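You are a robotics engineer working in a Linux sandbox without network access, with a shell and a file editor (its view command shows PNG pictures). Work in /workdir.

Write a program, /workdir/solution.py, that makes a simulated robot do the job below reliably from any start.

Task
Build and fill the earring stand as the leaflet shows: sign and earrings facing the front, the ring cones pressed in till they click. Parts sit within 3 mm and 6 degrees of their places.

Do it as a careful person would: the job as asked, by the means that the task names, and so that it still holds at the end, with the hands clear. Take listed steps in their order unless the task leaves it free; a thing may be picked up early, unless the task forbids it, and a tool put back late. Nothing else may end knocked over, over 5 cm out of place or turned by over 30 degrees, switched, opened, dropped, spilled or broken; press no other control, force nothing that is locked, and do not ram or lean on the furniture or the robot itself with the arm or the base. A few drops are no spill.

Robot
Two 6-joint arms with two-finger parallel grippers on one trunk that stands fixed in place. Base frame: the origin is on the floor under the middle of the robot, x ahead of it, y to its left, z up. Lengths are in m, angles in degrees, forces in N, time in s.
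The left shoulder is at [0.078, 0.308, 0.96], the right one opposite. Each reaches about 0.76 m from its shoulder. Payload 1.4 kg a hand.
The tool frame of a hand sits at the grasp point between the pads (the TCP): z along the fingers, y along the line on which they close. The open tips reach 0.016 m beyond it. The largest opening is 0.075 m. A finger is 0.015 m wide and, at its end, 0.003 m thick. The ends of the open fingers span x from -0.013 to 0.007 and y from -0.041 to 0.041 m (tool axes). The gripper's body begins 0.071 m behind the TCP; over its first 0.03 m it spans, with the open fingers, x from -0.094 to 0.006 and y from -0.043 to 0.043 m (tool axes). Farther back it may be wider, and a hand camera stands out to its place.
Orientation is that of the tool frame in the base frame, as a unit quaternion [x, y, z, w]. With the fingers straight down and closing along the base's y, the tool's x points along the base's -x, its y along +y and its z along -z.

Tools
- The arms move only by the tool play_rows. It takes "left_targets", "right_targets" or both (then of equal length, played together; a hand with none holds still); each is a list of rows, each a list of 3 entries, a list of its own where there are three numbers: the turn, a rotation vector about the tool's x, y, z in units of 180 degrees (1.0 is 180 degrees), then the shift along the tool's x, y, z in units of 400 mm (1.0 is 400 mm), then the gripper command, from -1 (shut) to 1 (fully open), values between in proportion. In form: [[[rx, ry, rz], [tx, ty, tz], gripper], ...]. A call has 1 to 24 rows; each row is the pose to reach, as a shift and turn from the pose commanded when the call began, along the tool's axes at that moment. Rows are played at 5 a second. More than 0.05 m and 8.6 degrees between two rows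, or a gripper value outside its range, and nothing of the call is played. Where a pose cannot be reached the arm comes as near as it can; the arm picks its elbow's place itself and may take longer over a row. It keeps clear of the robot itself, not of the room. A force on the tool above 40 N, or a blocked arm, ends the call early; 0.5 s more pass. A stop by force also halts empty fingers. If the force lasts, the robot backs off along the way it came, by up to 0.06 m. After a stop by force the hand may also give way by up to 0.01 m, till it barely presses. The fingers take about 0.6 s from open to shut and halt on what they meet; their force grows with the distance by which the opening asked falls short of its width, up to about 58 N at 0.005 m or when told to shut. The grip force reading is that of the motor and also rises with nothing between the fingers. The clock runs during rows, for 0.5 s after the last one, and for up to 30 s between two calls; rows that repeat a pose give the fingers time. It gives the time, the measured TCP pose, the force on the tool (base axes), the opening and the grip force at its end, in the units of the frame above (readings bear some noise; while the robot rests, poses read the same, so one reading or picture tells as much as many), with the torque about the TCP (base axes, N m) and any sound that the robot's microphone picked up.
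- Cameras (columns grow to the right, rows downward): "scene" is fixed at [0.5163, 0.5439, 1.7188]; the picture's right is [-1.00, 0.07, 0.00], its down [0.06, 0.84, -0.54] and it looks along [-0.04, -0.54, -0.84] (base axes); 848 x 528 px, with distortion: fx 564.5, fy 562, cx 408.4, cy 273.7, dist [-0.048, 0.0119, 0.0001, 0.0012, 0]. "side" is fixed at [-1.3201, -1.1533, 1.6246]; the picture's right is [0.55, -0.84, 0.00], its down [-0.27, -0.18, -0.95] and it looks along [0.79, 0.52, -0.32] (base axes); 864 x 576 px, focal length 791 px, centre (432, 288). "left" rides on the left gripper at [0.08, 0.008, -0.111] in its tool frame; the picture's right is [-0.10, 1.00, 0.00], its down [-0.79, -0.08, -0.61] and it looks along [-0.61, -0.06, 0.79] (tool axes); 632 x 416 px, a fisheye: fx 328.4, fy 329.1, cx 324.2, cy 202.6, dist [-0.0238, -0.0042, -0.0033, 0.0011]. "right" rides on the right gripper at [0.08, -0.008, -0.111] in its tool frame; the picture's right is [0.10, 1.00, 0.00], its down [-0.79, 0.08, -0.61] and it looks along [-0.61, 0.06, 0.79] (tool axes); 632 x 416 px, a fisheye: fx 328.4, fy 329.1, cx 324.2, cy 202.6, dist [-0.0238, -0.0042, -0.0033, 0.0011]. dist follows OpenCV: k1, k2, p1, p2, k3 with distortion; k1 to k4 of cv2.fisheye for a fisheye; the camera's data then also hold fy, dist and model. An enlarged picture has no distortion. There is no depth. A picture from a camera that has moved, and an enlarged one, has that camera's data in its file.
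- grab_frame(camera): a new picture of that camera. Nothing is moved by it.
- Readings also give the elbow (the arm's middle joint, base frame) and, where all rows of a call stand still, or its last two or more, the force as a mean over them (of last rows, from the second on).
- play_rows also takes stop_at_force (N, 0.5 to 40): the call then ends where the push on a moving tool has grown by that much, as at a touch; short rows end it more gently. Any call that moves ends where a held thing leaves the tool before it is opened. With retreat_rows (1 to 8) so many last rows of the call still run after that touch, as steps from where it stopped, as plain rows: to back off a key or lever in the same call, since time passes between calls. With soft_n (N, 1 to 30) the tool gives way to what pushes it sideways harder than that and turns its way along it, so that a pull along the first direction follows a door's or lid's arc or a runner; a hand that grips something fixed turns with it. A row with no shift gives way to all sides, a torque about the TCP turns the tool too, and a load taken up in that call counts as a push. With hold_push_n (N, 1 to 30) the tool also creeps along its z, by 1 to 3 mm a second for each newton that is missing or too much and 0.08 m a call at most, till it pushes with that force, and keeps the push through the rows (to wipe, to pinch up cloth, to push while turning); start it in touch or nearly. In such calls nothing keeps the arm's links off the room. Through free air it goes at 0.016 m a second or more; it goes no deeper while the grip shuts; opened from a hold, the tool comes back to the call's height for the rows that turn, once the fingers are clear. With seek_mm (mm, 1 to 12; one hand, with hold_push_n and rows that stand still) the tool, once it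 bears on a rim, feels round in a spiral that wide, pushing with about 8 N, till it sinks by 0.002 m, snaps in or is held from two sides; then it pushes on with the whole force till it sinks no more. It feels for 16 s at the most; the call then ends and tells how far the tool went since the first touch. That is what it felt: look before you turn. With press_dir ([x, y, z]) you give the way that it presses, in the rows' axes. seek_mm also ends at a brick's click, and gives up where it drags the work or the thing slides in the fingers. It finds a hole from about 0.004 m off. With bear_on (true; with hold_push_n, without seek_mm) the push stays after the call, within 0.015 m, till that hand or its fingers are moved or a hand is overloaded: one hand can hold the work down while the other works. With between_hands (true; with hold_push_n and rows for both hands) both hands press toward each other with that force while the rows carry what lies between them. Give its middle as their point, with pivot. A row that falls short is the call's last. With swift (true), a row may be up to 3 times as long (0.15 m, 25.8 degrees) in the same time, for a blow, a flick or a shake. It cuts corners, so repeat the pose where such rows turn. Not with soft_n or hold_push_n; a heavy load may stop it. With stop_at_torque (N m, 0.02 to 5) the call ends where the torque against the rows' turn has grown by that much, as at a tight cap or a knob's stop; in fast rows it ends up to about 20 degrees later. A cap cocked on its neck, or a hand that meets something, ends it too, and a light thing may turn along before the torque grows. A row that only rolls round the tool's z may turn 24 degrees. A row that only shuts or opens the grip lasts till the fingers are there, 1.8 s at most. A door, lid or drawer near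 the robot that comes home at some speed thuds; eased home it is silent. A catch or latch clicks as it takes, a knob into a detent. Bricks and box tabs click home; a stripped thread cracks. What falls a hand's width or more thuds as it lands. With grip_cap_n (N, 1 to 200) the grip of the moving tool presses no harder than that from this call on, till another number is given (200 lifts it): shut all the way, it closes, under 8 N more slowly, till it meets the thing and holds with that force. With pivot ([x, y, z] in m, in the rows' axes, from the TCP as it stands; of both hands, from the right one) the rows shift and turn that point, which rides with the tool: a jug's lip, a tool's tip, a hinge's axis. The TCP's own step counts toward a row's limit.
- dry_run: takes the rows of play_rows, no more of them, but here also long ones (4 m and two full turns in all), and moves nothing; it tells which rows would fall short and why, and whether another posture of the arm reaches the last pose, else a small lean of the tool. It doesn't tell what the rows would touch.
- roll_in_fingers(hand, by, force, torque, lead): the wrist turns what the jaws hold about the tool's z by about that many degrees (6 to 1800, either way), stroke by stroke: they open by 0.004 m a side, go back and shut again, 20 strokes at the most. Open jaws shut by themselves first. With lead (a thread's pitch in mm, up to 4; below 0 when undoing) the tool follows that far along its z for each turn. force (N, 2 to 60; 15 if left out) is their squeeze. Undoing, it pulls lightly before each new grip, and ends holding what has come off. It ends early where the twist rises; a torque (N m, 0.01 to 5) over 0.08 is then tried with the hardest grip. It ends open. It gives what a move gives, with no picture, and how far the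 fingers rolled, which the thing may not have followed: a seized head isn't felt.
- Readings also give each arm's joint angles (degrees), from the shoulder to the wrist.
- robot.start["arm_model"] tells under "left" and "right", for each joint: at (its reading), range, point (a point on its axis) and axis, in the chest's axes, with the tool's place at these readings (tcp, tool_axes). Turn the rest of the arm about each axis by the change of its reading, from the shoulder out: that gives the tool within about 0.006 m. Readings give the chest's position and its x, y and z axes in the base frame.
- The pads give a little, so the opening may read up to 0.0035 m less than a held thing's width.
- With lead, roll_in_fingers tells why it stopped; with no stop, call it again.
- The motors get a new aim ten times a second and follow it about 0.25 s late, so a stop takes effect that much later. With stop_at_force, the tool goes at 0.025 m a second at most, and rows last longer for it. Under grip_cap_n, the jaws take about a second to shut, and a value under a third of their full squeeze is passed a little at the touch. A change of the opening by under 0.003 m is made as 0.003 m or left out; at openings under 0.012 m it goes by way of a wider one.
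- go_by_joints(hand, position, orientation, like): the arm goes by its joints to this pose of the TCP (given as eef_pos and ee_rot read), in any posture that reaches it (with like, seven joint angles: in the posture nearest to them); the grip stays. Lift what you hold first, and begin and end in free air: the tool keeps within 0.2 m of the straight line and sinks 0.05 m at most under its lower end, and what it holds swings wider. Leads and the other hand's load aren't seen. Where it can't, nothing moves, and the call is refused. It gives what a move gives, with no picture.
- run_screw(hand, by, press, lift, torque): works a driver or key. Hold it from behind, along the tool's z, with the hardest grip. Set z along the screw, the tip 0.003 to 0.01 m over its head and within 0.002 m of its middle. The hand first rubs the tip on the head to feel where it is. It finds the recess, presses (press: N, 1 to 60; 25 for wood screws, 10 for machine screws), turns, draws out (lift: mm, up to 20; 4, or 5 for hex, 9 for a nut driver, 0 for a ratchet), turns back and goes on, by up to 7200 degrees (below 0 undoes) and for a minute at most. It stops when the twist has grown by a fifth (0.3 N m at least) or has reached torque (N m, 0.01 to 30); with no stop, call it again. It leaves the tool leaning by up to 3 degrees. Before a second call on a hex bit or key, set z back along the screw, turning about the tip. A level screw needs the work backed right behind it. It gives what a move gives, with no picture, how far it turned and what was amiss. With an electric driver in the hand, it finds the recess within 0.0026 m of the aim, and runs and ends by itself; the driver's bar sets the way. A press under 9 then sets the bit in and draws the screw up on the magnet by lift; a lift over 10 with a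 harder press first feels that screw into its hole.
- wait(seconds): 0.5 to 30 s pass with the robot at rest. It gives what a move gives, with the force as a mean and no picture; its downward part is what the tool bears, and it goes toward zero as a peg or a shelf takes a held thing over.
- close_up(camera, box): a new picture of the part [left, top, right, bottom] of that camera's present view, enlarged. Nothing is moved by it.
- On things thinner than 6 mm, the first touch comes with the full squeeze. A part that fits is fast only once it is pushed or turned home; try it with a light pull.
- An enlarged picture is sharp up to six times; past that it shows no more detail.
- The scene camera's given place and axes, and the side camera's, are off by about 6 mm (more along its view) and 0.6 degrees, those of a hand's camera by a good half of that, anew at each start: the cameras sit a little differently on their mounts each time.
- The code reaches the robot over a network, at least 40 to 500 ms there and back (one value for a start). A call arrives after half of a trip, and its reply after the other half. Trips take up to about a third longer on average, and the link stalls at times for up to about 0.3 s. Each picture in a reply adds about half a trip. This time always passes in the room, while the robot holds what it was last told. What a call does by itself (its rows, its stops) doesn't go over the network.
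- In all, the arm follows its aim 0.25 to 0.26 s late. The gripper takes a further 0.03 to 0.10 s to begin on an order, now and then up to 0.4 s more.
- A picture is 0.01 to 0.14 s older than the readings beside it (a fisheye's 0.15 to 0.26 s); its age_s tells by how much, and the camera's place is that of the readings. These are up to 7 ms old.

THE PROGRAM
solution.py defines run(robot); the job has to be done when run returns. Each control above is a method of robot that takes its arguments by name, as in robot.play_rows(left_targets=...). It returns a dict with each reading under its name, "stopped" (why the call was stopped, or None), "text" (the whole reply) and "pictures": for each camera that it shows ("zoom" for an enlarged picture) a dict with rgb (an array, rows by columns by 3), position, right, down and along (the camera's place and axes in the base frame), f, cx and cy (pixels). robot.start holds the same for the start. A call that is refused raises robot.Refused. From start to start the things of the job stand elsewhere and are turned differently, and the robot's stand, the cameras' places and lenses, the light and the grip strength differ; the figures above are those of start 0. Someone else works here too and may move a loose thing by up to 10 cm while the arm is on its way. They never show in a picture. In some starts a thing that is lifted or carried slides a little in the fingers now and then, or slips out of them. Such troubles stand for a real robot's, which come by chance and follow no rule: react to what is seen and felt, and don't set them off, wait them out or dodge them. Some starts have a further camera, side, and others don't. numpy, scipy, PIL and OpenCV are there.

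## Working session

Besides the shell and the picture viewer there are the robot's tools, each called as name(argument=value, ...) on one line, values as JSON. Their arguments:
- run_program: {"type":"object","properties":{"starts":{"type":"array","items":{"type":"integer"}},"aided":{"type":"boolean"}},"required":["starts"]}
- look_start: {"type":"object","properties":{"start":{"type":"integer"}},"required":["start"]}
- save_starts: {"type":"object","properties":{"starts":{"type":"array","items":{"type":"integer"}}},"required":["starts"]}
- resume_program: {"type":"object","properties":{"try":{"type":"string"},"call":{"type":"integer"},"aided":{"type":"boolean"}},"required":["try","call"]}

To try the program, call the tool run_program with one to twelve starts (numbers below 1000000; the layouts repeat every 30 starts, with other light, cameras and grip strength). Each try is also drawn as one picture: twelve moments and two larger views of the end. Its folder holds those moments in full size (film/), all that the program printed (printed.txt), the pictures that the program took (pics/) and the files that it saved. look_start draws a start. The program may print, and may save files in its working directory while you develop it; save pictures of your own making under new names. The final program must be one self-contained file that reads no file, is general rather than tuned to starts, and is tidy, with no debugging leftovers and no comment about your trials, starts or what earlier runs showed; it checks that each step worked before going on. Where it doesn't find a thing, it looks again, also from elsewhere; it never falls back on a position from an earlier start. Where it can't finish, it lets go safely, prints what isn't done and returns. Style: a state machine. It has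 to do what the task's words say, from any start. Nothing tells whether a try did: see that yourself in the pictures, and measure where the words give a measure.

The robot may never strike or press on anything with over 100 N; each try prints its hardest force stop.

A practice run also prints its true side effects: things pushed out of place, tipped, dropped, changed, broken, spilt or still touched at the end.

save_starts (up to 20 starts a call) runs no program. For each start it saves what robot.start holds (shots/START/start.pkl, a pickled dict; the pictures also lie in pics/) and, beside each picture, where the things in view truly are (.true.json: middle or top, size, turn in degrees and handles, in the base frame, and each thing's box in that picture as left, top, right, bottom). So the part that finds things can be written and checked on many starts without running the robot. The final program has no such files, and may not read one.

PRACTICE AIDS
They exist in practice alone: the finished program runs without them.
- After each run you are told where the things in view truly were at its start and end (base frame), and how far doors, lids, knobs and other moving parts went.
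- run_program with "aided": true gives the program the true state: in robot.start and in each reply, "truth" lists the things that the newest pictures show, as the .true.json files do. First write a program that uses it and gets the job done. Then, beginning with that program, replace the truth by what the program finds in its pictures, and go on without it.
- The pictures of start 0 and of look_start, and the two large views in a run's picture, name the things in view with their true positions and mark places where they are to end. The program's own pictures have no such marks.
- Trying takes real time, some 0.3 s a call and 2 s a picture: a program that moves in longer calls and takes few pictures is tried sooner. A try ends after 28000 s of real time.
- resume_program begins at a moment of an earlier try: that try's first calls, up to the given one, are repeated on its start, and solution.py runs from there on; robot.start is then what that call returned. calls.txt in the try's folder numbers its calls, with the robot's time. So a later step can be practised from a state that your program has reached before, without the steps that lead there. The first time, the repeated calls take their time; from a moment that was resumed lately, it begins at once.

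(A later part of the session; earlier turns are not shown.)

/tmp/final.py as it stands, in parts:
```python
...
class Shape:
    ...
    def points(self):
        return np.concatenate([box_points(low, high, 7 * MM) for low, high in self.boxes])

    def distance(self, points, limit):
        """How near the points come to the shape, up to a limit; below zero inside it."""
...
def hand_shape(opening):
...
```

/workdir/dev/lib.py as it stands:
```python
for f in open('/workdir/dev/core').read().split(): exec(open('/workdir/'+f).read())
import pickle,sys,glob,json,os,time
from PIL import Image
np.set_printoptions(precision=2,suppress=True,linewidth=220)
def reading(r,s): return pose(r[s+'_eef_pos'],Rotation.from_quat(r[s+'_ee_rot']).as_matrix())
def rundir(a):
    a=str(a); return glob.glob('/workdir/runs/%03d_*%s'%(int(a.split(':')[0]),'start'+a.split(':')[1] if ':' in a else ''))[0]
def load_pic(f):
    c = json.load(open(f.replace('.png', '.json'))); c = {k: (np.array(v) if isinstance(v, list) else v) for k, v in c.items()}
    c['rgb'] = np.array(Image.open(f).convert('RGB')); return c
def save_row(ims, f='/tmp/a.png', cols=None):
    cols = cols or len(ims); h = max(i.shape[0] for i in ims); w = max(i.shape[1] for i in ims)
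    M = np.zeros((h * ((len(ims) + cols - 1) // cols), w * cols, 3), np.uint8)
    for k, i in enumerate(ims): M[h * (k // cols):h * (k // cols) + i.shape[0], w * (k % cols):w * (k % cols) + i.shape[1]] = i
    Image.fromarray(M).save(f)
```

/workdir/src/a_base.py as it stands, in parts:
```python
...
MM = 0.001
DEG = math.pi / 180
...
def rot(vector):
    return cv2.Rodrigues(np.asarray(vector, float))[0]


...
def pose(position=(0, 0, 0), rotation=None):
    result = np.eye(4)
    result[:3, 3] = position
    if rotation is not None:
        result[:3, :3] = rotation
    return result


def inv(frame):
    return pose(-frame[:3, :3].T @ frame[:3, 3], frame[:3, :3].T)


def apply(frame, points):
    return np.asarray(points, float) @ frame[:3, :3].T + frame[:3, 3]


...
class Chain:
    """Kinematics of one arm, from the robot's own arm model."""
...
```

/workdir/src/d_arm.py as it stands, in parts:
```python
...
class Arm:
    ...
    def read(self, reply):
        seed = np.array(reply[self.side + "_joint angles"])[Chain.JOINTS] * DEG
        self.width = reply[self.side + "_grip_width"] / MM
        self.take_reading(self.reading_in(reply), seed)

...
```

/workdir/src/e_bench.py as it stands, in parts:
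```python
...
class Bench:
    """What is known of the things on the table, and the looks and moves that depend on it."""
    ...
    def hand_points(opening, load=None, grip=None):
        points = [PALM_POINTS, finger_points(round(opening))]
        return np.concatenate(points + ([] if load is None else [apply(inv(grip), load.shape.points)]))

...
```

```bash
cd /workdir; sed -n 300,600p src/f_job.py; cat dev/e18.py; cat dev/e11.py; cat src/dev.py
```

```text
def leaflet():
    """The seats in the order in which the leaflet fills them."""
    sides = (("right", -1), ("left", 1))
    cheeks = [Seat(f"{name} cheek", CHEEK_KIND, at(CHEEK_X, side * CHEEK_Y)) for name, side in sides]
    rails = [Seat(f"{name} rail", RAIL_KIND, at(CHEEK_X + x, 0, z - STEP_NOTCH - RAIL_NOTCH))
             for name, (x, z) in zip(CARD_ROWS, STEPS[::-1])]
    sign = Seat("sign", SIGN_KIND, at(CHEEK_X + FORK[0], 0, FORK[1] - FORK_DEPTH - SIGN_NOTCH))
    slots = [at(0, place * CARD_PITCH, RAIL_HEIGHT - CARD_DEPTH) for place in (-1, 0, 1)]
    cards = [Seat(f"{colour} card of the {name} row", CARD_KIND, slot, rail, colour)
             for rail, name in zip(rails, CARD_ROWS) for slot, colour in zip(slots, CARD_ROWS[name])]
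    cones = [Seat(f"{name} ring cone", CONE_KIND, at(HOLE_X, side * HOLE_Y)) for name, side in sides]
    return cheeks + rails + [sign] + cards + cones


class Job:
    """The state machine: each state is a method that returns the next one."""

    PATIENCE = 8

    def __init__(self, robot):
        self.robot, self.faults = robot, (Trouble, robot.Refused, np.linalg.LinAlgError)
        self.arms = [Arm(robot, side) for side in ("left", "right")]
        self.seats = leaflet()
        self.bench = self.hands = None
        self.arm = self.part = self.grip = self.place = self.places = self.seat = self.then = None
        self.troubles = self.plans = self.most_filled = 0
        self.inspected = self.regrip = False

    def run(self):
        state = self.locate_kit
        while state:
            try:
                state = state()
            except self.faults as trouble:
                print(f"{state.__name__}: {trouble}")
                self.hands.note("TROUBLE " + str(trouble), np.zeros(6))
                self.troubles += 1
                if self.troubles > self.PATIENCE:
                    state = self.give_up
                elif isinstance(trouble, Moved):
                    state = self.plan
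                else:
                    self.regrip, state = state == self.fit_in, self.recover

    def locate_kit(self):
        for camera in ("scene", "side", "left", "right") * 2:
            if camera in self.robot.start["pictures"]:
                self.bench = Bench.seen_in(View(self.robot.grab_frame(camera=camera)["pictures"][camera]), self.arms)
                if self.bench:
                    self.hands = Hands(self.arms, self.bench)
                    return self.calibrate
        print("The kit is not found; nothing is done.")
        return None

    def calibrate(self):
        for arm in self.arms:
            self.hands.go_home(arm)
        for arm in self.arms:
            self.hands.overlook(arm, -170, 230, 200, 25)
        return self.survey

    def survey(self):
        """Checks the whole bench from above, and from more places if a part is missing or troubles pile up."""
        sights = []
        for viewpoints, enough in zip(VIEWPOINTS, (55, 15)):
            sights += [self.hands.overlook(arm, *viewpoint) for arm in self.arms[::-1] for viewpoint in viewpoints]
            if self.troubles < 3 or viewpoints is VIEWPOINTS[-1]:
                self.bench.review(sights, enough)
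                if not self.bench.lost:
                    break
        for seat in self.seats:
            if seat.part and not self.sits_well(seat, seat.part, leeway=1.7):
                seat.part = None
        if self.bench.lost:
            raise Trouble(f"a {self.bench.lost[0].name} is not found")
        return self.plan

    def support_of(self, seat):
        return seat.support.part if seat.support else self.bench.base

    def is_ready(self, seat):
        """Whether what a seat is made of is in place."""
        if seat.kind in (RAIL_KIND, SIGN_KIND):
            return all(other.part for other in self.seats if other.kind is CHEEK_KIND)
        return self.support_of(seat) is not None

    def sits_well(self, seat, part, leeway=1.0):
        """A part that is down at its seat's height is held in place sideways, more closely than pictures can tell."""
        if part in self.bench.lost or part.parent is not self.support_of(seat):
            return False
        off = inv(seat.local) @ part.local
        if leeway == 1 or np.abs(off[:3, 3]).max() > 2.5 * MM: self.hands.note("sits " + seat.name, difference(off, np.eye(4)))
        return (np.abs(part.kind.heights(off)).max() < leeway * 3.5 and np.abs(off[:2, 3]).max() < part.kind.ledge * MM
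                and off[2, 2] > math.cos(leeway * 7 * DEG))

    def working_place(self):
        """Where the base has to lie for the arms to reach all of its seats."""
        kit = self.bench.tray.frame
        wanted = apply(inv(kit), (WORKING_DISTANCE, 0.02, kit[2, 3])) / MM
        return kit @ at(np.clip(wanted[0], -110, 0), np.clip(wanted[1], -12, 33), BASE_HEIGHT)

    def go_on(self, arm, places, then):
        """Goes on with a part that is in a hand: to one of some places if the grip allows it, else to a new grip."""
        bench, part = self.bench, arm.load
        self.arm, self.part, self.places = arm, part, places
        direct = [(place, part.kind.snap, then) for _, place in places]
        detours = [(place, 0, self.restock) for place in bench.free_stock(part)]
        if part.kind.rests:
            detours += [(place, 0, self.park) for _, place in bench.free_places(part, bench.base)]
        for self.place, force, state in detours + direct if self.regrip else direct + detours:
            if bench.can_set(arm, self.place, force):
                return state
        return self.hand_over if places else self.put_down

    def begin(self, part, places, then):
        """Sets out to take a part to one of some places, if need be by a detour; None if no grip serves."""
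        bench, kind = self.bench, part.kind
        for arm in self.arms:
            if arm.load is part:
                return self.go_on(arm, places, then)
        choice = bench.choose_grip(self.arms, part, places, kind.grips)
        if choice is None and kind is RAIL_KIND:
            choice = bench.choose_grip(self.arms, part, bench.free_places(part, bench.base), kind.grips)
            then = self.park
        if choice is None:
            choice = bench.choose_grip(self.arms, part, bench.meeting_places(part), kind.spare_grips)
            then = self.plan
        if choice is None:
            return None
        self.part, self.then, (self.arm, self.grip, self.place) = part, then, choice
        self.hands.note("===== %s %s %s %s" % (self.then.__name__, part.name, self.arm.side, self.grip.frame[:3, 2]), np.r_[self.place[:3, 3], self.grip.frame[:3, 3] / MM * DEG])
        return self.fetch

    def bring_base(self):
        """Clears the base's way of rails, then draws it to where the arms can work on it."""
        bench, place = self.bench, self.working_place()
        lane = Body(Shape().solid((-110, -140, -30), (200, 140, 30)), place)
        held = [arm.load for arm in self.arms if arm.load]
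        rails = [rail for rail in bench.rails
                 if lane.shape.distance(apply(inv(place) @ rail.frame, RAIL.points), MM) < 0]
        for rail in held or rails:
            state = self.begin(rail, bench.free_places(rail, lane), self.park)
            if state:
                return state
        state = not rails and self.begin(bench.base, [(0, place)], self.draw_base)
        if not state:
            for rail in rails:
                bench.lose(rail)
            raise Trouble("the base cannot be drawn nearer")
        return state

    def plan(self):
        """Chooses the next part and its way, in the leaflet's order."""
        bench, held = self.bench, [arm.load for arm in self.arms if arm.load]
        self.plans += 1
        if self.plans > 2 * self.PATIENCE:
            return self.give_up
        begun = any(seat.part for seat in self.seats) or any(part.kind is not RAIL_KIND for part in held)
        if not begun and bench.base.frame[0, 3] > self.working_place()[0, 3] + 20 * MM:
            return self.bring_base
        empty = [seat for seat in self.seats if seat.part is None]
        if not empty:
            return self.finish if self.inspected else self.inspect
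        self.inspected = False
        spare = [part for part in bench.parts if all(seat.part is not part for seat in self.seats)]
        if held:
            empty = [seat for seat in empty if seat.takes(held[0]) and self.is_ready(seat)]
            if not empty:
                return self.begin(held[0], [], None)
        seat = self.seat = empty[0]
        place = self.support_of(seat).frame @ seat.local
        for part in held or sorted(spare, key=lambda part: gap(part.frame, place)[0] > 30 * MM):
            state = seat.takes(part) and self.begin(part, [(0, place)], self.fit_in)
            if state:
                return state
        for part in filter(seat.takes, spare):
            bench.lose(part)
        raise Trouble(f"no grip serves for the {seat.name}")

    def put_down(self):
        for arm in self.arms:
            if arm.load:
                self.hands.lay_aside(arm)
        return self.survey

    def fetch(self):
        self.regrip = False
        self.hands.seize(self.arm, self.part, self.grip)
        if self.part is not self.bench.base:
            self.hands.lift(self.arm)
        return self.then

    def hand_over(self):
        """The other hand takes the part: with a grip for its place if it can, else just to hold it out again."""
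        bench, part = self.bench, self.part
        giver, taker = self.arm, self.arms[1 - self.arms.index(self.arm)]
        self.hands.make_way_for(giver)
        for wishes in ((self.places, part.kind.grips), (bench.meeting_places(part), part.kind.spare_grips)):
            meeting = bench.choose_meeting(giver, taker, *wishes)
            if meeting is not None:
                break
        else:
            raise Trouble(f"the {part.name} sits badly in the hand")
        bench.travel(giver, meeting)
        choice = bench.choose_grip([taker], part, *wishes)
        if choice is None:
            raise Trouble(f"the {taker.side} hand cannot take the {part.name} over")
        self.hands.note("===== take %s" % choice[1].frame[:3, 2], np.r_[meeting[:3, 3], choice[1].frame[:3, 3] / MM * DEG])
        self.hands.pass_over(giver, taker, choice[1])
        return self.plan

    def restock(self):
        """Puts a part that sits badly in the hand back into the stock, to be gripped anew."""
        self.hands.seat_load(self.arm, lambda: self.place, {})
        self.hands.release(self.arm, self.bench.tray)
        self.part.rest_on(self.bench.tray, self.place)
        self.bench.confirm(self.bench.look(self.arm, self.place[:3, 3], {self.part: RESTING}), self.part)
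        return self.plan

    def park(self):
        self.hands.set_down(self.arm, self.place)
        self.bench.confirm(self.bench.look(self.arm, self.part.frame[:3, 3], {self.part: RESTING}), self.part)
        return self.plan

    def draw_base(self):
        self.hands.draw(self.arm, self.place)
        self.hands.note("base", difference(self.bench.base.frame, self.place))
        return self.plan

    def fit_in(self):
        arm, part, support = self.arm, self.part, self.support_of(self.seat)

        def seat():
            return support.frame @ self.seat.local

        doubts = {self.bench.base: RESTING / 2}
        doubts.update({other.part: SEATED for other in self.seats if other.part and other.kind is CHEEK_KIND})
        doubts.setdefault(support, SEATED)
        part.berths.append((support, self.seat.local))
        arm.heard = ""
        self.hands.seat_load(arm, seat, doubts)
        if part.kind.snap and not self.hands.click_in(arm, seat()):
            raise Trouble(f"the {self.seat.name} does not click")
        self.hands.release(arm, support)
        part.local = self.seat.local
        self.bench.confirm(self.bench.look(arm, part.frame[:3, 3], {**doubts, part: RESTING}), part)
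        if not self.sits_well(self.seat, part):
            raise Moved(f"the {self.seat.name} does not sit well")
        self.seat.part = part
        filled = sum(seat.part is not None for seat in self.seats)
        if filled > self.most_filled:
            self.most_filled, self.troubles, self.plans = filled, 0, 0
        return self.plan

    def inspect(self):
        self.inspected = True
        return self.survey

    def ease_off(self, arm):
        """Takes a hand off whatever it touches; a part that is no longer in its fingers has to be found again."""
        arm.slack = np.zeros(6)
        arm.relax()
        if arm.load is self.bench.base:
            self.hands.release(arm, self.bench.tray)
        elif arm.load and arm.width < arm.held_width / 2:
            self.bench.lose(arm.load)
            arm.load = None
        if arm.load is None and arm.opening == 0:
            arm.set_grip(arm.width + 10)

    def recover(self):
        for arm in self.arms:
            self.ease_off(arm)
        return self.survey if all(len(arm.sights) for arm in self.arms) else self.calibrate

    def give_up(self):
        for arm in self.arms:
            try:
                self.ease_off(arm)
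                if arm.load:
                    self.hands.lay_aside(arm)
                self.hands.go_home(arm)
            except self.faults as trouble:
                print(f"give_up: {trouble}")
        empty = [seat.name for seat in self.seats if seat.part is None]
        print("Not done: " + (", ".join(empty) or "the last check") + ".")

    def finish(self):
        for arm in self.arms:
            self.hands.go_home(arm)
        print("The earring stand is built and filled.")
Job.PATIENCE=5
FORCED=set()
def forced(job):
    b=job.bench; p=job.part
    return job.then==job.fit_in and p not in FORCED and p.kind in (CHEEK_KIND,SIGN_KIND)
_fetch=Job.fetch
def fetch(self):
    st=_fetch(self)
    if forced(self):
        FORCED.add(self.part); self.places=[]; return self.hand_over      # no places: only the spare grips serve
    return st
Job.fetch=fetch
_begin=Job.begin; N=[0]
def begin(self,part,places,then):
    if part.kind is RAIL_KIND and not any(a.load for a in self.arms) and abs(part.frame[2,2])>.9 and N[0]<3:
        all_=RAIL_KIND.grips; cg=self.bench.choose_grip; N[0]+=1
        pick=(lambda gs:[g for g in gs if g.room==2]) if N[0]!=2 else (lambda gs:[g for g in gs if abs(g.frame[1,3])>.09])
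        self.bench.choose_grip=lambda arms,p,pl,ch: cg(arms,p,pl,pick(ch))
        try: st=_begin(self,part,places,then)
        finally: del self.bench.choose_grip
        if st: return st
    return _begin(self,part,places,then)
Job.begin=begin
def experiment(robot):
    job=Job(robot)
    if abs(robot.start['left_eef_pos'][0]*1e4-round(robot.start['left_eef_pos'][0]*1e4))<1:
        job.seats=[s for s in job.seats if s.kind in (CHEEK_KIND,SIGN_KIND) or s.name in('top rail','middle rail')]; job.inspect=job.finish
    job.run(); dlog('END',[s.name for s in job.seats if not s.part])
Job.PATIENCE=5
def experiment(robot):
    job=Job(robot); job.run(); dlog('END',[s.name for s in job.seats if not s.part]); dlog([c.colour for c in job.bench.cards])


import pickle, time, traceback
from PIL import Image
np.set_printoptions(precision=2, suppress=True, linewidth=200)
class Rec:
    """Development wrapper: logs every call and reply."""
    def __init__(self, robot):
        self._r = robot; self.start = robot.start; self.Refused = robot.Refused
        self.log = [('start', {}, self._slim(robot.start))]
    def _slim(self, r):
        d = {k: v for k, v in r.items() if k != 'pictures'}
        d['pictures'] = {c: {k: v for k, v in p.items() if k != 'rgb'} for c, p in r.get('pictures', {}).items()}
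        return d
    def __getattr__(self, name):
        f = getattr(self._r, name)
        def g(**kw):
            r = f(**kw)
            self.log.append((name, kw, self._slim(r)))
            return r
        return g
    def save(self):
        pickle.dump(self.log, open('log.pkl', 'wb'))
LOG = []; LOOKS = [0]; REC = [None]
def dlog(*a):
    LOG.append('[%d] ' % (len(REC[0].log) - 1) + ' '.join(str(x) for x in a)); open('log.txt', 'a').write(LOG[-1] + '\n')
def draw_fit(fit, scale=1.0):
    out = []; k = 0
    for m in fit.marks:
        im = np.clip(255 * (m.view.rgb / 255) ** 0.7, 0, 255).astype(np.uint8)
        n = len(m.edge); w = fit.weight[0][k:k + n]; p = m.pixels + m.normal * (fit.target[0] - fit.miss)[k:k + n, None]; k += n
        for q, ww in zip(p, w):
            cv2.circle(im, tuple((q * 16).astype(int).tolist()), 16, (0, 255, 0) if ww > 0.25 else (255, 0, 255), -1, cv2.LINE_AA, 4)
        out.append(im)
    h = max(i.shape[0] for i in out)
    return np.hstack([np.pad(i, ((0, h - i.shape[0]), (0, 0), (0, 0))) for i in out])
_bs = Fit.best_step
def best_step(self, *a):
    step = _bs(self, *a); self.weight, self.target = self.match(step[None], 1.2); self.miss = self.target[0] - self.slope @ step; return step
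Fit.best_step = best_step
_fs = Bench.fit_sight
def fit_sight(self, *a):
    r = _fs(self, *a); self.fit = r[1]; return r
Bench.fit_sight = fit_sight
_look = Bench.look
def look(self, arm, focus, doubts=None, *a, **kw):
    before = arm.tool; t = time.process_time(); was = {b: b.local for b in doubts or {}}
    try: return _look(self, arm, focus, doubts, *a, **kw)
    finally:
        LOOKS[0] += 1; f = self.fit
        Image.fromarray(draw_fit(f)).save('look%03d.jpg' % LOOKS[0], quality=88)
        pickle.dump(dict(views=[{k: v for k, v in vars(x).items() if k not in ('rgb', 'tone')} for x in f.sights[0].views], call=len(REC[0].log) - 1, camera=arm.camera.frame, mount=arm.mount, width=arm.width,
            tray=self.tray.frame, parts=[(p.name, p.frame, p.colour, p is arm.load) for p in self.parts]), open('look%03d.pkl' % LOOKS[0], 'wb'))
        dlog('     look%03d' % LOOKS[0], arm.side[0], '%.2f/%d' % f.agreement(), 'cam %.1f %.1f' % tuple(gap(arm.tool, before) / (MM, DEG)),
             ' '.join('%s %.2f/%d moved %.1f %.1f' % (getattr(b, 'name', 'tray'), *f.agreement(b), *(gap(b.local, was[b]) / (MM, DEG))) for b in was), '%.1fs' % (time.process_time() - t))
Bench.look = look
def bnote(self, what, value, body, fit):
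    fr = body.frame
    dlog('      ~' + what, getattr(body, 'name', ''), '%.2f' % value, (apply(fr, np.mean(body.shape.bounds, 0)) / MM).round(), (rotvec(fr) / DEG).round(), '' if fit is None else '%.2f/%d ev %.0f' % (*fit.agreement(), fit.evidence))
Bench.note = bnote
Hands.note = lambda self, what, error: dlog('  ', what, (error[:3] / MM).round(1), (error[3:] / DEG).round(1))
def run(robot):
    robot = REC[0] = Rec(robot)
    try: experiment(robot)
    except Exception:
        dlog(traceback.format_exc()); print(traceback.format_exc().strip().split("\n")[-1][-200:])
        robot.wait(seconds=1.0); robot.grab_frame(camera='scene'); robot.grab_frame(camera='left'); robot.grab_frame(camera='right')
    robot.save()
def true_near(part):
    tr=[r for n,k,r in REC[0].log if 'truth' in r][-1]['truth']; c=apply(part.frame,np.mean(part.shape.bounds,0))
    if not tr: return None
    t=min(tr,key=lambda t:np.linalg.norm(np.array(t['centre'])-c)); return t['name'],t['centre'],t['yaw'],t.get('tilt')
```

```bash
cd /workdir; ls; ls runs 2>/dev/null | tail -5; cat dev/story.sh dev/seg.sh; cat dev/t_regrip.py; cat dev/mk.sh
```

```text
__pycache__
bp.py
dev
mont.py
old
pics
runs
shots
solution.py
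src
start0
summ.py
035_start223
035_start224
035_start225
035_start226
035_start227
#!/bin/bash
# story.sh run start from to [width]: the main events only
dev/seg.sh $1 $2 $3 $4 ${5:-170} | grep -E "=====|TROUBLE|~found |nearby|FAILED|MISSED|~hand|~side|grip [0-9]|base \[|END" | sed -E 's/ +/ /g; s/\[ /[/g; s/\[0. 0. 0.\]//g'
#!/bin/bash
# seg.sh run start from to [width]
grep -v -E "~cand|~review${6:-| look}" /workdir/runs/$(printf %03d $1)_start$2/log.txt | awk -F'[][]' -v a=$3 -v b=$4 '/^\[/{p=($2>=a && $2<=b)} p' | cut -c1-${5:-250}
# dry planning for a part that has turned in the fingers: kind layouts angles
__name__='x'
exec(open('/workdir/dev/t_ho.py').read())
def goto(arm,tool): arm.angles=arm.posture(tool)[0]; arm.camera.local=tool@arm.mount
def home(arm): goto(arm,at(230, 470 if arm.side == "left" else -470, 1020, hand_turn(0, 10)))
for s in map(int,sys.argv[2].split(',')):
  for ang in map(float,sys.argv[3].split(',')):
    job,b,T=setup(s); b.base.rest_on(b.tray,job.working_place()); t=time.time(); out=[]
    for r,(c,yaw,_) in zip(b.rails,[((-157,330,11),-90,0),((-175,-300,11),-90,0),((-132,-300,11),-90,0)]): put(b,r,c,yaw,0)
    for c,col in zip(b.cards,['red','blue','green']*3): c.colour=col
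    for a in job.arms: home(a)
    for seat in job.seats:
        part=[p for p in b.parts if seat.takes(p) and all(x.part is not p for x in job.seats)][0]
        if sys.argv[1] in seat.name: break
        part.rest_on(job.support_of(seat),job.support_of(seat).frame@seat.local); seat.part=part
    job.plan(); arm,part=job.arm,job.part; fake_hold(arm,part,job.grip); goto(arm,raised(arm.tool,40))
    down=-arm.tool[2,:3]*(1,0,1); part.local=inv(arm.mount)@at(*10*down,turned(ang,EY))@arm.mount@part.local
    try:
      for _ in range(4):
        st=job.plan(); out.append(st.__name__+job.arm.side[0])
        if st!=job.hand_over: break
        A=job.arm; B=job.arms[1-job.arms.index(A)]
        for w in ((job.places,part.kind.grips),(b.meeting_places(part),part.kind.spare_grips)):
            m=b.choose_meeting(A,B,*w)
            if m is not None: break
        else: raise Trouble('no meeting')
        goto(A,m); _,g,_=b.choose_grip([B],part,*w); tb=part.frame@g.frame
        out.append('A %s B %s g%s m%.0f/%.0f clear %.0f'%(show(m),show(tb),(g.frame[:3,3]/MM).round(),A.posture(m)[1],B.posture(tb)[1],b.clearance(apply(tb,b.hand_points(g.width+2*g.room)),part,60,B)))
        fake_hold(B,part,g); A.load=None; home(A)
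    except Trouble as e: out.append('!!! '+str(e))
    print(s,ang,' | '.join(out).replace('  ',' ').replace('  ',' '),'%.0fs'%(time.time()-t),flush=True)
#!/bin/bash
# usage: mk.sh part... ; concatenates into solution.py
cd /workdir; cat "$@" > solution.py; python3 -m py_compile solution.py && python3 -m pyflakes solution.py 2>/dev/null; echo built $(wc -l < solution.py)
```

```bash
cd /workdir; for s in 222 223 224 225 226 227; do echo "== $s"; dev/story.sh 35 $s 0 9999 200 | grep -E "=====|TROUBLE|END" | head -30; done; cat dev/t_ho.py
```

```text
== 222
[18] ===== park rail right [0. 0.34 -0.94] [332.6 -276.1 751.2] [0. 0. 28.]
[35] TROUBLE the rail has slid in the fingers  
[46] ===== draw_base base right [0.42 0. -0.91] [420. 20. 770.2] [-10. -113.2 8. ]
[73] ===== fit_in cheek left [0.67 0. -0.74] [373.3 -79.2 770.2] [64. 0. 36.]
[94] ===== take [-0.34 0. -0.94] [385.7 13.9 912.3] [127. 0. 138.]
[110] TROUBLE the right arm fell short: out of reach  
[111] TROUBLE the left arm fell short: out of reach  
[171] ===== fit_in cheek left [0.67 0. -0.74] [370.1 116.5 770.4] [64. 0. 36.]
[186] ===== take [-0.34 0. -0.94] [385.4 13.8 912.9] [127. 0. 138.]
[194] TROUBLE the right arm fell short: out of reach  
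[241] ===== plan rail right [0. -0.34 -0.94] [382.7 2.7 939.7] [0. -100. 21.]
[261] ===== take [0.91 0.42 -0. ] [304.3 -3. 957.5] [-12. -70. 11.]
[280] ===== take [0. 0.5 -0.87] [309.9 12.5 954.4] [0. 0. 21.]
[338] ===== fit_in rail right [0. 0.34 -0.94] [426.6 18.6 809.3] [0. 0. 28.]
[384] ===== fit_in sign left [0. -0.83 -0.56] [497.1 20.9 905.6] [0. 45. 36.]
[404] ===== take [0. 0.64 -0.77] [375.5 45.3 960.4] [0. -50. 33.]
[423] ===== take [0. -0.83 -0.56] [372.8 -49.6 958.9] [0. 45. 36.]
[476] END []
== 223
[17] ===== park rail right [0. -0.34 -0.94] [432.4 -372.5 739.4] [0. 0. 28.]
[50] ===== plan rail right [0. 0.34 -0.94] [380. 0. 939.] [0. -100. 21.]
[67] ===== take [0. -0.64 -0.77] [374.2 -100.5 957.3] [0. 20. 21.]
[97] ===== draw_base base left [0.42 0. -0.91] [422.2 40.5 770.4] [-10. 113.2 8. ]
[137] ===== fit_in cheek left [0.67 0. -0.74] [370.1 -57.6 770.4] [64. 0. 36.]
[151] ===== take [0. 0. -1.] [384.3 16.3 910.1] [127. 0. 138.]
[154] TROUBLE the right arm fell short: out of reach  
[207] ===== fit_in cheek left [0.67 0. -0.74] [372.6 138.8 770.2] [64. 0. 36.]
[225] ===== take [-0.34 0. -0.94] [384.9 14.1 913.5] [127. 0. 138.]
[233] TROUBLE the right arm fell short: out of reach  
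[277] ===== fit_in rail right [0. 0.64 -0.77] [464.5 39.6 837.5] [0. 0. 28.]
[383] ===== fit_in rail left [0. -0.09 -1. ] [426.3 40.4 809.3] [0. 0. 21.]
[428] ===== fit_in sign left [0. -0.77 -0.64] [498.5 39.7 904.8] [0. 45. 36.]
[447] ===== take [0. 0.82 -0.57] [380.1 46.4 948.4] [0. -50. 33.]
[481] ===== take [0. -0.83 -0.56] [374. -50.3 962. ] [0. 45. 36.]
[542] END []
== 224
[18] ===== park rail left [0. -0.34 -0.94] [383.3 372.6 751.8] [0. 0. 28.]
[42] ===== draw_base base left [0.42 0. -0.91] [419.9 85.7 770.8] [-10. 113.2 8. ]
[70] ===== fit_in cheek left [0.67 0. -0.74] [370.6 -13.3 770.8] [64. 0. 36.]
[84] ===== take [-0.34 0. -0.94] [385.2 14.6 911.4] [127. 0. 138.]
[89] TROUBLE the right arm fell short: out of reach  
[131] ===== fit_in cheek left [0.67 0. -0.74] [371.3 182.9 770.6] [64. 0. 36.]
[147] ===== take [-0.34 0. -0.94] [386. 13.7 911.9] [127. 0. 138.]
[162] TROUBLE the right arm fell short: out of reach  
[166] TROUBLE the left arm fell short: out of reach  
[169] TROUBLE the left arm fell short: out of reach  
[173] TROUBLE the left arm fell short: out of reach  
[177] TROUBLE the left arm fell short: out of reach  
[181] TROUBLE the left arm fell short: out of reach  
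[188] END ['left cheek', 'top rail', 'middle rail', 'sign']
== 225
[18] ===== park rail left [0. -0.34 -0.94] [341.8 322.8 751.3] [0. 0. 28.]
[45] ===== draw_base base right [0.42 0. -0.91] [422.7 36. 770.3] [-10. -113.2 8. ]
[83] ===== fit_in cheek left [0.67 0. -0.74] [372.7 -62.1 770.3] [64. 0. 36.]
[99] ===== take [-0.34 0. -0.94] [383.9 15.4 913. ] [127. 0. 138.]
[108] TROUBLE the right arm fell short: out of reach  
[154] ===== fit_in cheek left [0.67 0. -0.74] [369.2 132.1 770.5] [64. 0. 36.]
[172] ===== take [-0.34 0. -0.94] [385.1 14.9 911.6] [127. 0. 138.]
[180] TROUBLE the right arm fell short: out of reach  
[221] ===== plan rail left [0. 0.34 -0.94] [380. 0. 939.] [0. -100. 21.]
[238] ===== take [0. 0.64 -0.77] [375. 99.6 956. ] [0. -20. 21.]
[280] ===== fit_in rail left [0. -0.34 -0.94] [425.9 34.6 809.4] [0. 0. 28.]
[327] ===== fit_in sign left [0. -0.83 -0.56] [497. 36.1 905.2] [0. 45. 36.]
[343] ===== take [0. 0.64 -0.77] [374.6 46.9 965.3] [0. -50. 33.]
[362] ===== take [0. -0.83 -0.56] [372.2 -47.9 959.5] [0. 45. 36.]
[406] END []
== 226
[18] ===== park rail right [0. 0.34 -0.94] [341.6 -292.9 752.4] [0. 0. 28.]
[42] TROUBLE the right arm fell short: stopped in row 5 (right hand): the held thing left the tool; the commanded pose is now the measured one  
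[55] ===== plan rail left [0. -0.34 -0.94] [380. 0. 939.] [0. 100. 21.]
[72] ===== take [0. -0.64 -0.77] [374.4 100.8 956.8] [0. 20. 21.]
[99] ===== draw_base base right [0.42 0. -0.91] [419.6 -10.9 771.4] [-10. -113.2 8. ]
[132] ===== fit_in cheek left [0.67 0. -0.74] [371.4 -106.8 771.4] [64. 0. 36.]
[150] ===== take [0. 0. -1.] [385.4 15. 910.6] [127. 0. 138.]
[153] TROUBLE the right arm fell short: out of reach  
[193] ===== fit_in cheek left [0.67 0. -0.74] [372.9 89.4 771.4] [64. 0. 36.]
[211] ===== take [-0.34 0. -0.94] [384.9 13.8 913.8] [127. 0. 138.]
[232] ===== take [0.85 0. -0.53] [336.9 -58. 1001.2] [56. 0. 36.]
[280] ===== fit_in rail right [0. 0.5 -0.87] [465.7 -10.1 838.6] [0. 0. 28.]
[328] ===== fit_in rail right [0. 0.34 -0.94] [427.1 -9.9 810.6] [0. 0. 21.]
[369] ===== fit_in sign left [0. -0.83 -0.56] [498.1 -10.2 906.3] [0. 45. 36.]
[389] ===== take [0. 0.42 -0.91] [344.5 28.8 963.2] [0. -50. 33.]
[408] ===== take [0. -0.83 -0.56] [370.1 -52.7 961.2] [0. 45. 36.]
[457] END []
== 227
[18] ===== park rail right [0. 0.34 -0.94] [337.6 -275.3 751.9] [0. 0. 28.]
[44] ===== plan rail left [0. 0.34 -0.94] [380. 0. 939.] [0. -100. 21.]
[59] ===== take [0. 0.5 -0.87] [373.9 102.4 957.3] [0. -40. 21.]
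[88] ===== draw_base base right [0.42 0. -0.91] [420. 20. 770.9] [-10. -113.2 8. ]
[122] ===== fit_in cheek left [0.67 0. -0.74] [373. -78.6 770.9] [64. 0. 36.]
[137] ===== take [-0.34 0. -0.94] [384.6 13.8 914.4] [127. 0. 138.]
[142] TROUBLE the right arm fell short: out of reach  
[189] ===== fit_in cheek left [0.67 0. -0.74] [373.8 116.4 771.3] [64. 0. 36.]
[207] ===== take [-0.34 0. -0.94] [384.7 14.6 912.9] [127. 0. 138.]
[219] TROUBLE the right arm fell short: out of reach  
[264] ===== fit_in rail right [0. 0.64 -0.77] [466.7 17.3 838.1] [0. 0. 28.]
[311] ===== fit_in rail right [0. 0.34 -0.94] [427.7 17.8 809.9] [0. 0. 21.]
[355] ===== fit_in sign left [0. -0.83 -0.56] [498.6 17.2 905.9] [0. 45. 36.]
[375] ===== take [0. 0.64 -0.77] [375.9 46.4 961.6] [0. -50. 33.]
[394] ===== take [0. -0.83 -0.56] [372.3 -49.3 959.3] [0. 45. 36.]
[450] END []
exec(open('/workdir/dev/sv.py').read())
Hands.note=lambda *a:None; Bench.note=lambda *a:None
def setup(s):
    class R: Refused=KeyError; start=pickle.load(open(f'/workdir/shots/{s%30}/start.pkl','rb'))
    job=Job(R); T=true_rails(s)
    sg=[t for f in glob.glob(f'/workdir/shots/{s%30}/pics/*.true.json') for t in (lambda d:d if isinstance(d,list) else d.get('things',d))(json.load(open(f))) if 'sign' in t['name']][0]
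    b=job.bench=Bench(pose([sg['centre'][0]+.002,sg['centre'][1]-.355,.752]),job.arms); job.hands=Hands(job.arms,b)
    return job,b,T
def put(b,rail,c,yaw,roll):
    rail.rest_on(b.tray,b.tray.frame@at(*c,turned(yaw+90)@turned(roll,EY))@pose(-np.mean(RAIL.bounds,0)))
    if rail in b.lost: b.lost.remove(rail)
def fake_hold(arm,part,grip):
    arm.angles=arm.posture(part.frame@grip.frame)[0]; arm.camera.local=part.frame@grip.frame@arm.mount; arm.width=grip.width-1; arm.hold(part,grip.frame)
def show(t): return '%s z%s'%((t[:3,3]/MM).round(),t[:3,2].round(2))
if __name__=='__main__':
  for s in (10,18,21,29):
    for roll in (90,-90):
        job,b,T=setup(s); b.base.rest_on(b.tray,job.working_place())
        for seat,ch in zip(job.seats,b.cheeks): ch.rest_on(b.base,b.base.frame@seat.local)
        c,yaw,_=[t for t in T if t[2]>45][0]; rail=b.rails[0]; put(b,rail,c,yaw,roll)
        places=[(0,b.base.frame@job.seats[4].local)]; t0=time.time()
        st=job.begin(rail,places,job.fit_in)
        if not st: print(s,roll,'no grip'); continue
        A=job.arm; B=job.arms[1-job.arms.index(A)]; t1=time.time()
        print(s,roll,A.side,'grip',(job.grip.frame[:3,3]/MM).round(),'pick',show(rail.frame@job.grip.frame),'margin %.0f'%A.posture(rail.frame@job.grip.frame)[1],'%.1fs'%(t1-t0))
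        fake_hold(A,rail,job.grip); m=b.choose_meeting(A,B,places)
        if m is None: print('    no meeting'); continue
        A.camera.local=m@A.mount; _,g,_=b.choose_grip([B],rail,places); tb=rail.frame@g.frame
        print('    A',show(m),(A.posture(m)[0]/DEG).round(),'B',show(tb),(B.posture(tb)[0]/DEG).round(),(g.frame[:3,3]/MM).round(),'clear %.0f'%b.clearance(apply(tb,b.hand_points(28)),rail,60,B),'%.1fs'%(time.time()-t1))
```

```bash
cd /workdir; cat dev/sv.py | head -20; cat > /tmp/sc.py <<'E'
import pickle,glob,re,numpy as np
np.set_printoptions(precision=2,suppress=True,linewidth=200)
for f in sorted(glob.glob('/workdir/runs/*/log.pkl')):
    try: L=pickle.load(open(f,'rb'))
    except Exception as e: continue
    for i,(n,k,r) in enumerate(L):
        t=r.get('text','')
        if 'would meet' in t:
            m=[l for l in t.split('\n') if 'would meet' in l]
            print(f.split('/')[-2],i,[x for x in k if 'targets' in x], m[0][:260])
E
python3 /tmp/sc.py
```

```text
exec(open('/workdir/dev/lib.py').read())
def load_survey(s,run=24):
    d=pickle.load(open(rundir('%d:%d'%(run,s))+'/survey.pkl','rb')); out=[]
    for (vs,cam),mount in zip(d['sights'],d['mounts']):
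        views=[]
        for v in vs:
            x=View.__new__(View); vars(x).update(v); x.rgb=x.rgb.astype(np.float32); x.tone=cv2.GaussianBlur(x.rgb,(0,0),0.7)+20; views.append(x)
        out.append(Sight(views,Body(None,cam),hand_screen(inv(mount),75)))
    b=Bench(d['tray'],[]); return b,[x._replace(grey=b.grey_in(x)) for x in out]
def true_rails(s):
    T={}
    for f in glob.glob(f'/workdir/shots/{s%30}/pics/*.true.json'):
        d=json.load(open(f))
        for t in (d if isinstance(d,list) else d.get('things',d)): T[(t['name'],tuple(np.round(t['centre'],3)))]=t
    sign=[k for k in T if 'sign' in k[0]]; o=np.array(sign[0][1])+[0.002,-0.355,0]; o[2]=0.752
    return [((np.array(k[1])-o)*1000,t['yaw'],t.get('tilt') or 0) for k,t in T.items() if 'rail' in k[0]]

def load_look(run,n):
    """A recorded look: bench and sight."""
    d=rundir(run); L=pickle.load(open(d+'/look%03d.pkl'%n,'rb')); log=pickle.load(open(d+'/log.pkl','rb'))
015_start4 61 ['right_targets'] right hand out of reach, approached as far as the arm can: row 15 (row 15: the arm would meet the other arm; short by 0.003 m and 5.0 degrees)
016_start4 176 ['right_targets'] right hand out of reach, approached as far as the arm can: row 10 (row 10: the arm would meet the other arm; short by 0.016 m and 0.0 degrees)
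019_start4 566 ['left_targets'] left hand out of reach, approached as far as the arm can: row 5 (row 5: the arm would meet the robot's body; short by 0.009 m and 2.0 degrees)
020_start34 717 ['left_targets'] left hand out of reach, approached as far as the arm can: row 3 (row 3: the arm would meet the robot's body; short by 0.008 m and 1.0 degrees)
020_start34 721 ['left_targets'] left hand out of reach, approached as far as the arm can: row 1 (row 1: the arm would meet the robot's body; short by 0.003 m and 1.0 degrees)
021_start0 3 ['left_targets'] left hand would fall short: row 4, 5, 6 (row 4: the arm would meet the robot's body; short by 0.023 m and 0.0 degrees; no clear posture reaches the last pose from here; it does with the tool turned by [0.0, 30.0, 0.0] degrees about the base axes)
021_start0 4 ['left_targets'] left hand out of reach, approached as far as the arm can: row 4 (row 4: the arm would meet the robot's body; short by 0.022 m and 0.0 degrees)
021_start0 8 ['left_targets'] left hand out of reach, approached as far as the arm can: row 4 (row 4: the arm would meet the robot's body; short by 0.022 m and 0.0 degrees)
022_start38 851 ['left_targets'] left hand out of reach, approached as far as the arm can: row 2 (row 2: the arm would meet the robot's body; short by 0.006 m and 1.0 degrees)
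022_start38 855 ['left_targets'] left hand out of reach, approached as far as the arm can: row 1 (row 1: the arm would meet the robot's body; short by 0.004 m and 1.0 degrees)
030_start170 717 ['right_targets'] right hand out of reach, approached as far as the arm can: row 6 (row 6: the arm would meet the robot's body; short by 0.003 m and 1.0 degrees)
035_start222 110 ['right_targets'] right hand out of reach, approached as far as the arm can: row 3 (row 3: the arm would meet the other arm; short by 0.006 m and 0.0 degrees)
035_start222 111 ['left_targets'] left hand out of reach, approached as far as the arm can: row 2 (row 2: the arm would meet the other arm; short by 0.003 m and 0.0 degrees)
035_start222 194 ['right_targets'] right hand out of reach, approached as far as the arm can: row 2 (row 2: the arm would meet the other arm; short by 0.005 m and 0.0 degrees)
035_start223 153 ['right_targets'] right hand out of reach, approached as far as the arm can: row 6 (row 6: the arm would meet the other arm; short by 0.005 m and 1.0 degrees)
035_start223 233 ['right_targets'] right hand out of reach, approached as far as the arm can: row 2 (row 2: the arm would meet the other arm; short by 0.004 m and 0.0 degrees)
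035_start224 89 ['right_targets'] right hand out of reach, approached as far as the arm can: row 3 (row 3: the arm would meet the other arm; short by 0.003 m and 1.0 degrees)
035_start224 162 ['right_targets'] right hand out of reach, approached as far as the arm can: row 3 (row 3: the arm would meet the other arm; short by 0.005 m and 0.0 degrees)
035_start224 165 ['left_targets'] left hand out of reach, approached as far as the arm can: row 3 (row 3: the arm would meet the other arm; short by 0.012 m and 0.0 degrees)
035_start224 169 ['left_targets'] left hand out of reach, approached as far as the arm can: row 2 (row 2: the arm would meet the other arm; short by 0.007 m and 0.0 degrees)
035_start224 172 ['left_targets'] left hand out of reach, approached as far as the arm can: row 3 (row 3: the arm would meet the other arm; short by 0.01 m and 0.0 degrees)
035_start224 176 ['left_targets'] left hand out of reach, approached as far as the arm can: row 2 (row 2: the arm would meet the other arm; short by 0.006 m and 0.0 degrees)
035_start224 180 ['left_targets'] left hand out of reach, approached as far as the arm can: row 4 (row 4: the arm would meet the other arm; short by 0.015 m and 0.0 degrees)
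035_start224 183 ['left_targets'] left hand out of reach, approached as far as the arm can: row 3 (row 3: the arm would meet the other arm; short by 0.011 m and 0.0 degrees)
035_start225 107 ['right_targets'] right hand out of reach, approached as far as the arm can: row 3 (row 3: the arm would meet the other arm; short by 0.003 m and 0.0 degrees)
035_start225 180 ['right_targets'] right hand out of reach, approached as far as the arm can: row 3 (row 3: the arm would meet the other arm; short by 0.004 m and 0.0 degrees)
035_start226 152 ['right_targets'] right hand out of reach, approached as far as the arm can: row 7 (row 7: the arm would meet the other arm; short by 0.008 m and 2.0 degrees)
035_start227 142 ['right_targets'] right hand out of reach, approached as far as the arm can: row 17 (row 17: the arm would meet the other arm; short by 0.004 m and 0.0 degrees)
035_start227 218 ['right_targets'] right hand out of reach, approached as far as the arm can: row 6 (row 6: the arm would meet the other arm; short by 0.006 m and 0.0 degrees)
```

```bash
cd /workdir; cat > dev/selfc.py <<'E'
exec(open('/workdir/dev/lib.py').read())
def seg(a,b,c,d):
    s=np.linspace(0,1,25)[:,None]; P=a+s*(b-a); Q=c+s*(d-c)
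    return np.linalg.norm(P[:,None]-Q,axis=2).min()
def parts(ch,r,side):
    ang=np.array(r[side+'_joint angles'])[Chain.JOINTS]*DEG
    T=pose(r[side+'_eef_pos'],Rotation.from_quat(r[side+'_ee_rot']).as_matrix())
    rotation, origin = np.eye(3), np.zeros(3); pts=[]
    for i in range(6):
        p=rotation@ch.points[i]+origin; pts.append(p)
        rotation=rotation@rot(ch.axes[i]*(ang[i]-ch.zero[i])); origin=p-rotation@ch.points[i]
    return T,np.array(pts)
rows=[]
for f in sorted(glob.glob('/workdir/runs/0[1-3]*/log.pkl')):
    L=pickle.load(open(f,'rb')); st=L[0][2]
    ch={s:Chain(st['arm_model'][s],pose(st['chest position'],np.array(st['chest axes']).T)) for s in('left','right')}
    for i,(n,k,r) in enumerate(L):
        if 'left_eef_pos' not in r or n!='play_rows': continue
        if np.linalg.norm(np.array(r['left_eef_pos'])-r['right_eef_pos'])>0.33: continue
        A=parts(ch['left'],r,'left'); B=parts(ch['right'],r,'right')
        rows.append((f.split('/')[-2],i,'meet the other' in r['text'],A,B,r['left_grip_width'],r['right_grip_width']))
pickle.dump(rows,open('/tmp/selfc.pkl','wb')); print(len(rows))
print((apply(inv(rows[0][3][0]),rows[0][3][1])/MM).round())
E
python3 dev/selfc.py
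```

```text
412
[[ 348.   59. -369.]
 [ 307.   56. -387.]
 [  57.   37. -469.]
 [ -45.    6. -240.]
 [ -83.   -4. -166.]
 [ -44.   -0. -131.]]
```

```bash
cd /workdir; cat > /tmp/s2.py <<'E'
exec(open('/workdir/dev/lib.py').read())
rows=pickle.load(open('/tmp/selfc.pkl','rb'))
def seg(p,q):
    s=np.linspace(0,1,25)[:,None]; P=p[0]+s*(p[1]-p[0]); Q=q[0]+s*(q[1]-q[0])
    return np.linalg.norm(P[:,None]-Q,axis=2).min()/MM
def caps(A):
    T,p=A
    f=lambda *x:apply(T,np.array(x)*MM)
    return dict(fore=(p[2],p[3]),wr=(p[3],p[4]),body=(f(-44,0,-70),f(-44,0,-170)),bar=(f(-90,0,-72),f(0,0,-72)),cam=(f(80,0,-118),f(80,0,-118)),fing=(f(0,0,10),f(-40,0,-60)))
keys=list(caps(rows[0][3])); D=[]
for n,i,hit,A,B,wa,wb in rows:
    a,b=caps(A),caps(B); D.append([[min(seg(a[k],b[j]),seg(a[j],b[k])) for j in keys] for k in keys])
D=np.array(D); hit=np.array([r[2] for r in rows])
print(keys); print('min over non-hit'); print(D[~hit].min(0).round())
for d,r in zip(D,rows):
    if r[2]:
        rel=d-D[~hit].min(0); o=sorted([(rel[i,j],keys[i],keys[j],d[i,j]) for i in range(6) for j in range(i,6)])[:5]
        pts=Bench.hand_points(r[5]*1000)
        c=hand_shape(round(r[6]*1000)).distance(apply(inv(r[4][0])@r[3][0],pts),.2)/MM
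        print(r[0],r[1],'model %.0f'%c,' '.join('%s-%s %.0f(%+.0f)'%(b,c,e,a) for a,b,c,e in o))
E
python3 /tmp/s2.py
```

```text
['fore', 'wr', 'body', 'bar', 'cam', 'fing']
min over non-hit
[[198. 167. 165. 128. 220. 162.]
 [167. 148.  98.  73. 181.  90.]
 [165.  98. 101.  67. 119.  79.]
 [128.  73.  67.  40. 113.  38.]
 [220. 181. 119. 113. 131.  91.]
 [162.  90.  79.  38.  91.  37.]]
015_start4 61 model -11 fore-cam 162(-57) body-cam 73(-46) bar-cam 72(-40) wr-cam 141(-40) wr-wr 112(-37)
016_start4 176 model 123 fore-fore 194(-4) fore-wr 192(+25) fore-body 219(+54) wr-cam 238(+57) fore-cam 303(+83)
035_start222 110 model 16 bar-fing 39(+2) wr-body 101(+2) body-fing 83(+4) wr-bar 77(+4) wr-fing 96(+6)
035_start222 111 model 16 bar-fing 39(+2) wr-body 101(+2) body-fing 83(+4) wr-bar 77(+4) wr-fing 96(+6)
035_start222 194 model 15 bar-fing 38(+1) wr-body 101(+2) body-fing 82(+3) wr-bar 77(+4) wr-fing 96(+6)
035_start223 153 model 61 fore-bar 134(+5) wr-bar 84(+11) fore-body 177(+12) wr-body 114(+15) fore-fing 178(+16)
035_start223 233 model 18 wr-bar 80(+7) body-fing 87(+8) bar-fing 47(+10) wr-body 110(+12) wr-fing 108(+18)
035_start224 89 model 25 wr-body 104(+5) fore-bar 135(+7) wr-fing 97(+7) fore-body 173(+8) bar-fing 46(+8)
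035_start224 162 model 20 wr-bar 77(+3) wr-body 104(+6) bar-fing 45(+8) body-fing 88(+9) fore-bar 139(+10)
035_start224 165 model 23 wr-bar 78(+5) wr-body 105(+7) bar-fing 47(+10) fore-bar 139(+10) body-fing 91(+11)
035_start224 169 model 24 wr-bar 78(+5) wr-body 105(+7) bar-fing 48(+10) fore-bar 139(+10) body-fing 91(+12)
035_start224 172 model 26 wr-bar 79(+5) wr-body 107(+8) fore-bar 140(+11) bar-fing 51(+13) wr-fing 104(+14)
035_start224 176 model 29 wr-bar 80(+7) wr-body 108(+9) fore-bar 140(+11) wr-fing 104(+15) fore-body 180(+15)
035_start224 180 model 30 wr-bar 78(+4) wr-body 108(+9) fore-bar 140(+12) wr-fing 106(+16) fore-body 181(+16)
035_start224 183 model 32 wr-bar 78(+5) wr-body 108(+10) fore-bar 139(+11) fore-body 181(+15) wr-fing 106(+16)
035_start225 107 model 19 bar-fing 43(+6) wr-body 105(+6) wr-bar 80(+6) body-fing 87(+8) wr-fing 100(+11)
035_start225 180 model 21 bar-fing 43(+5) wr-body 104(+5) wr-bar 81(+8) body-fing 88(+8) wr-fing 98(+8)
035_start226 152 model 59 fore-bar 128(-0) fore-body 171(+5) fore-fing 172(+9) wr-bar 86(+12) wr-body 112(+13)
035_start227 142 model 21 wr-body 97(-1) wr-fing 89(-0) fore-body 165(-0) fore-bar 128(-0) fore-fing 164(+2)
035_start227 218 model 20 bar-fing 42(+4) wr-body 103(+4) wr-bar 79(+5) body-fing 86(+7) wr-fing 98(+9)
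```

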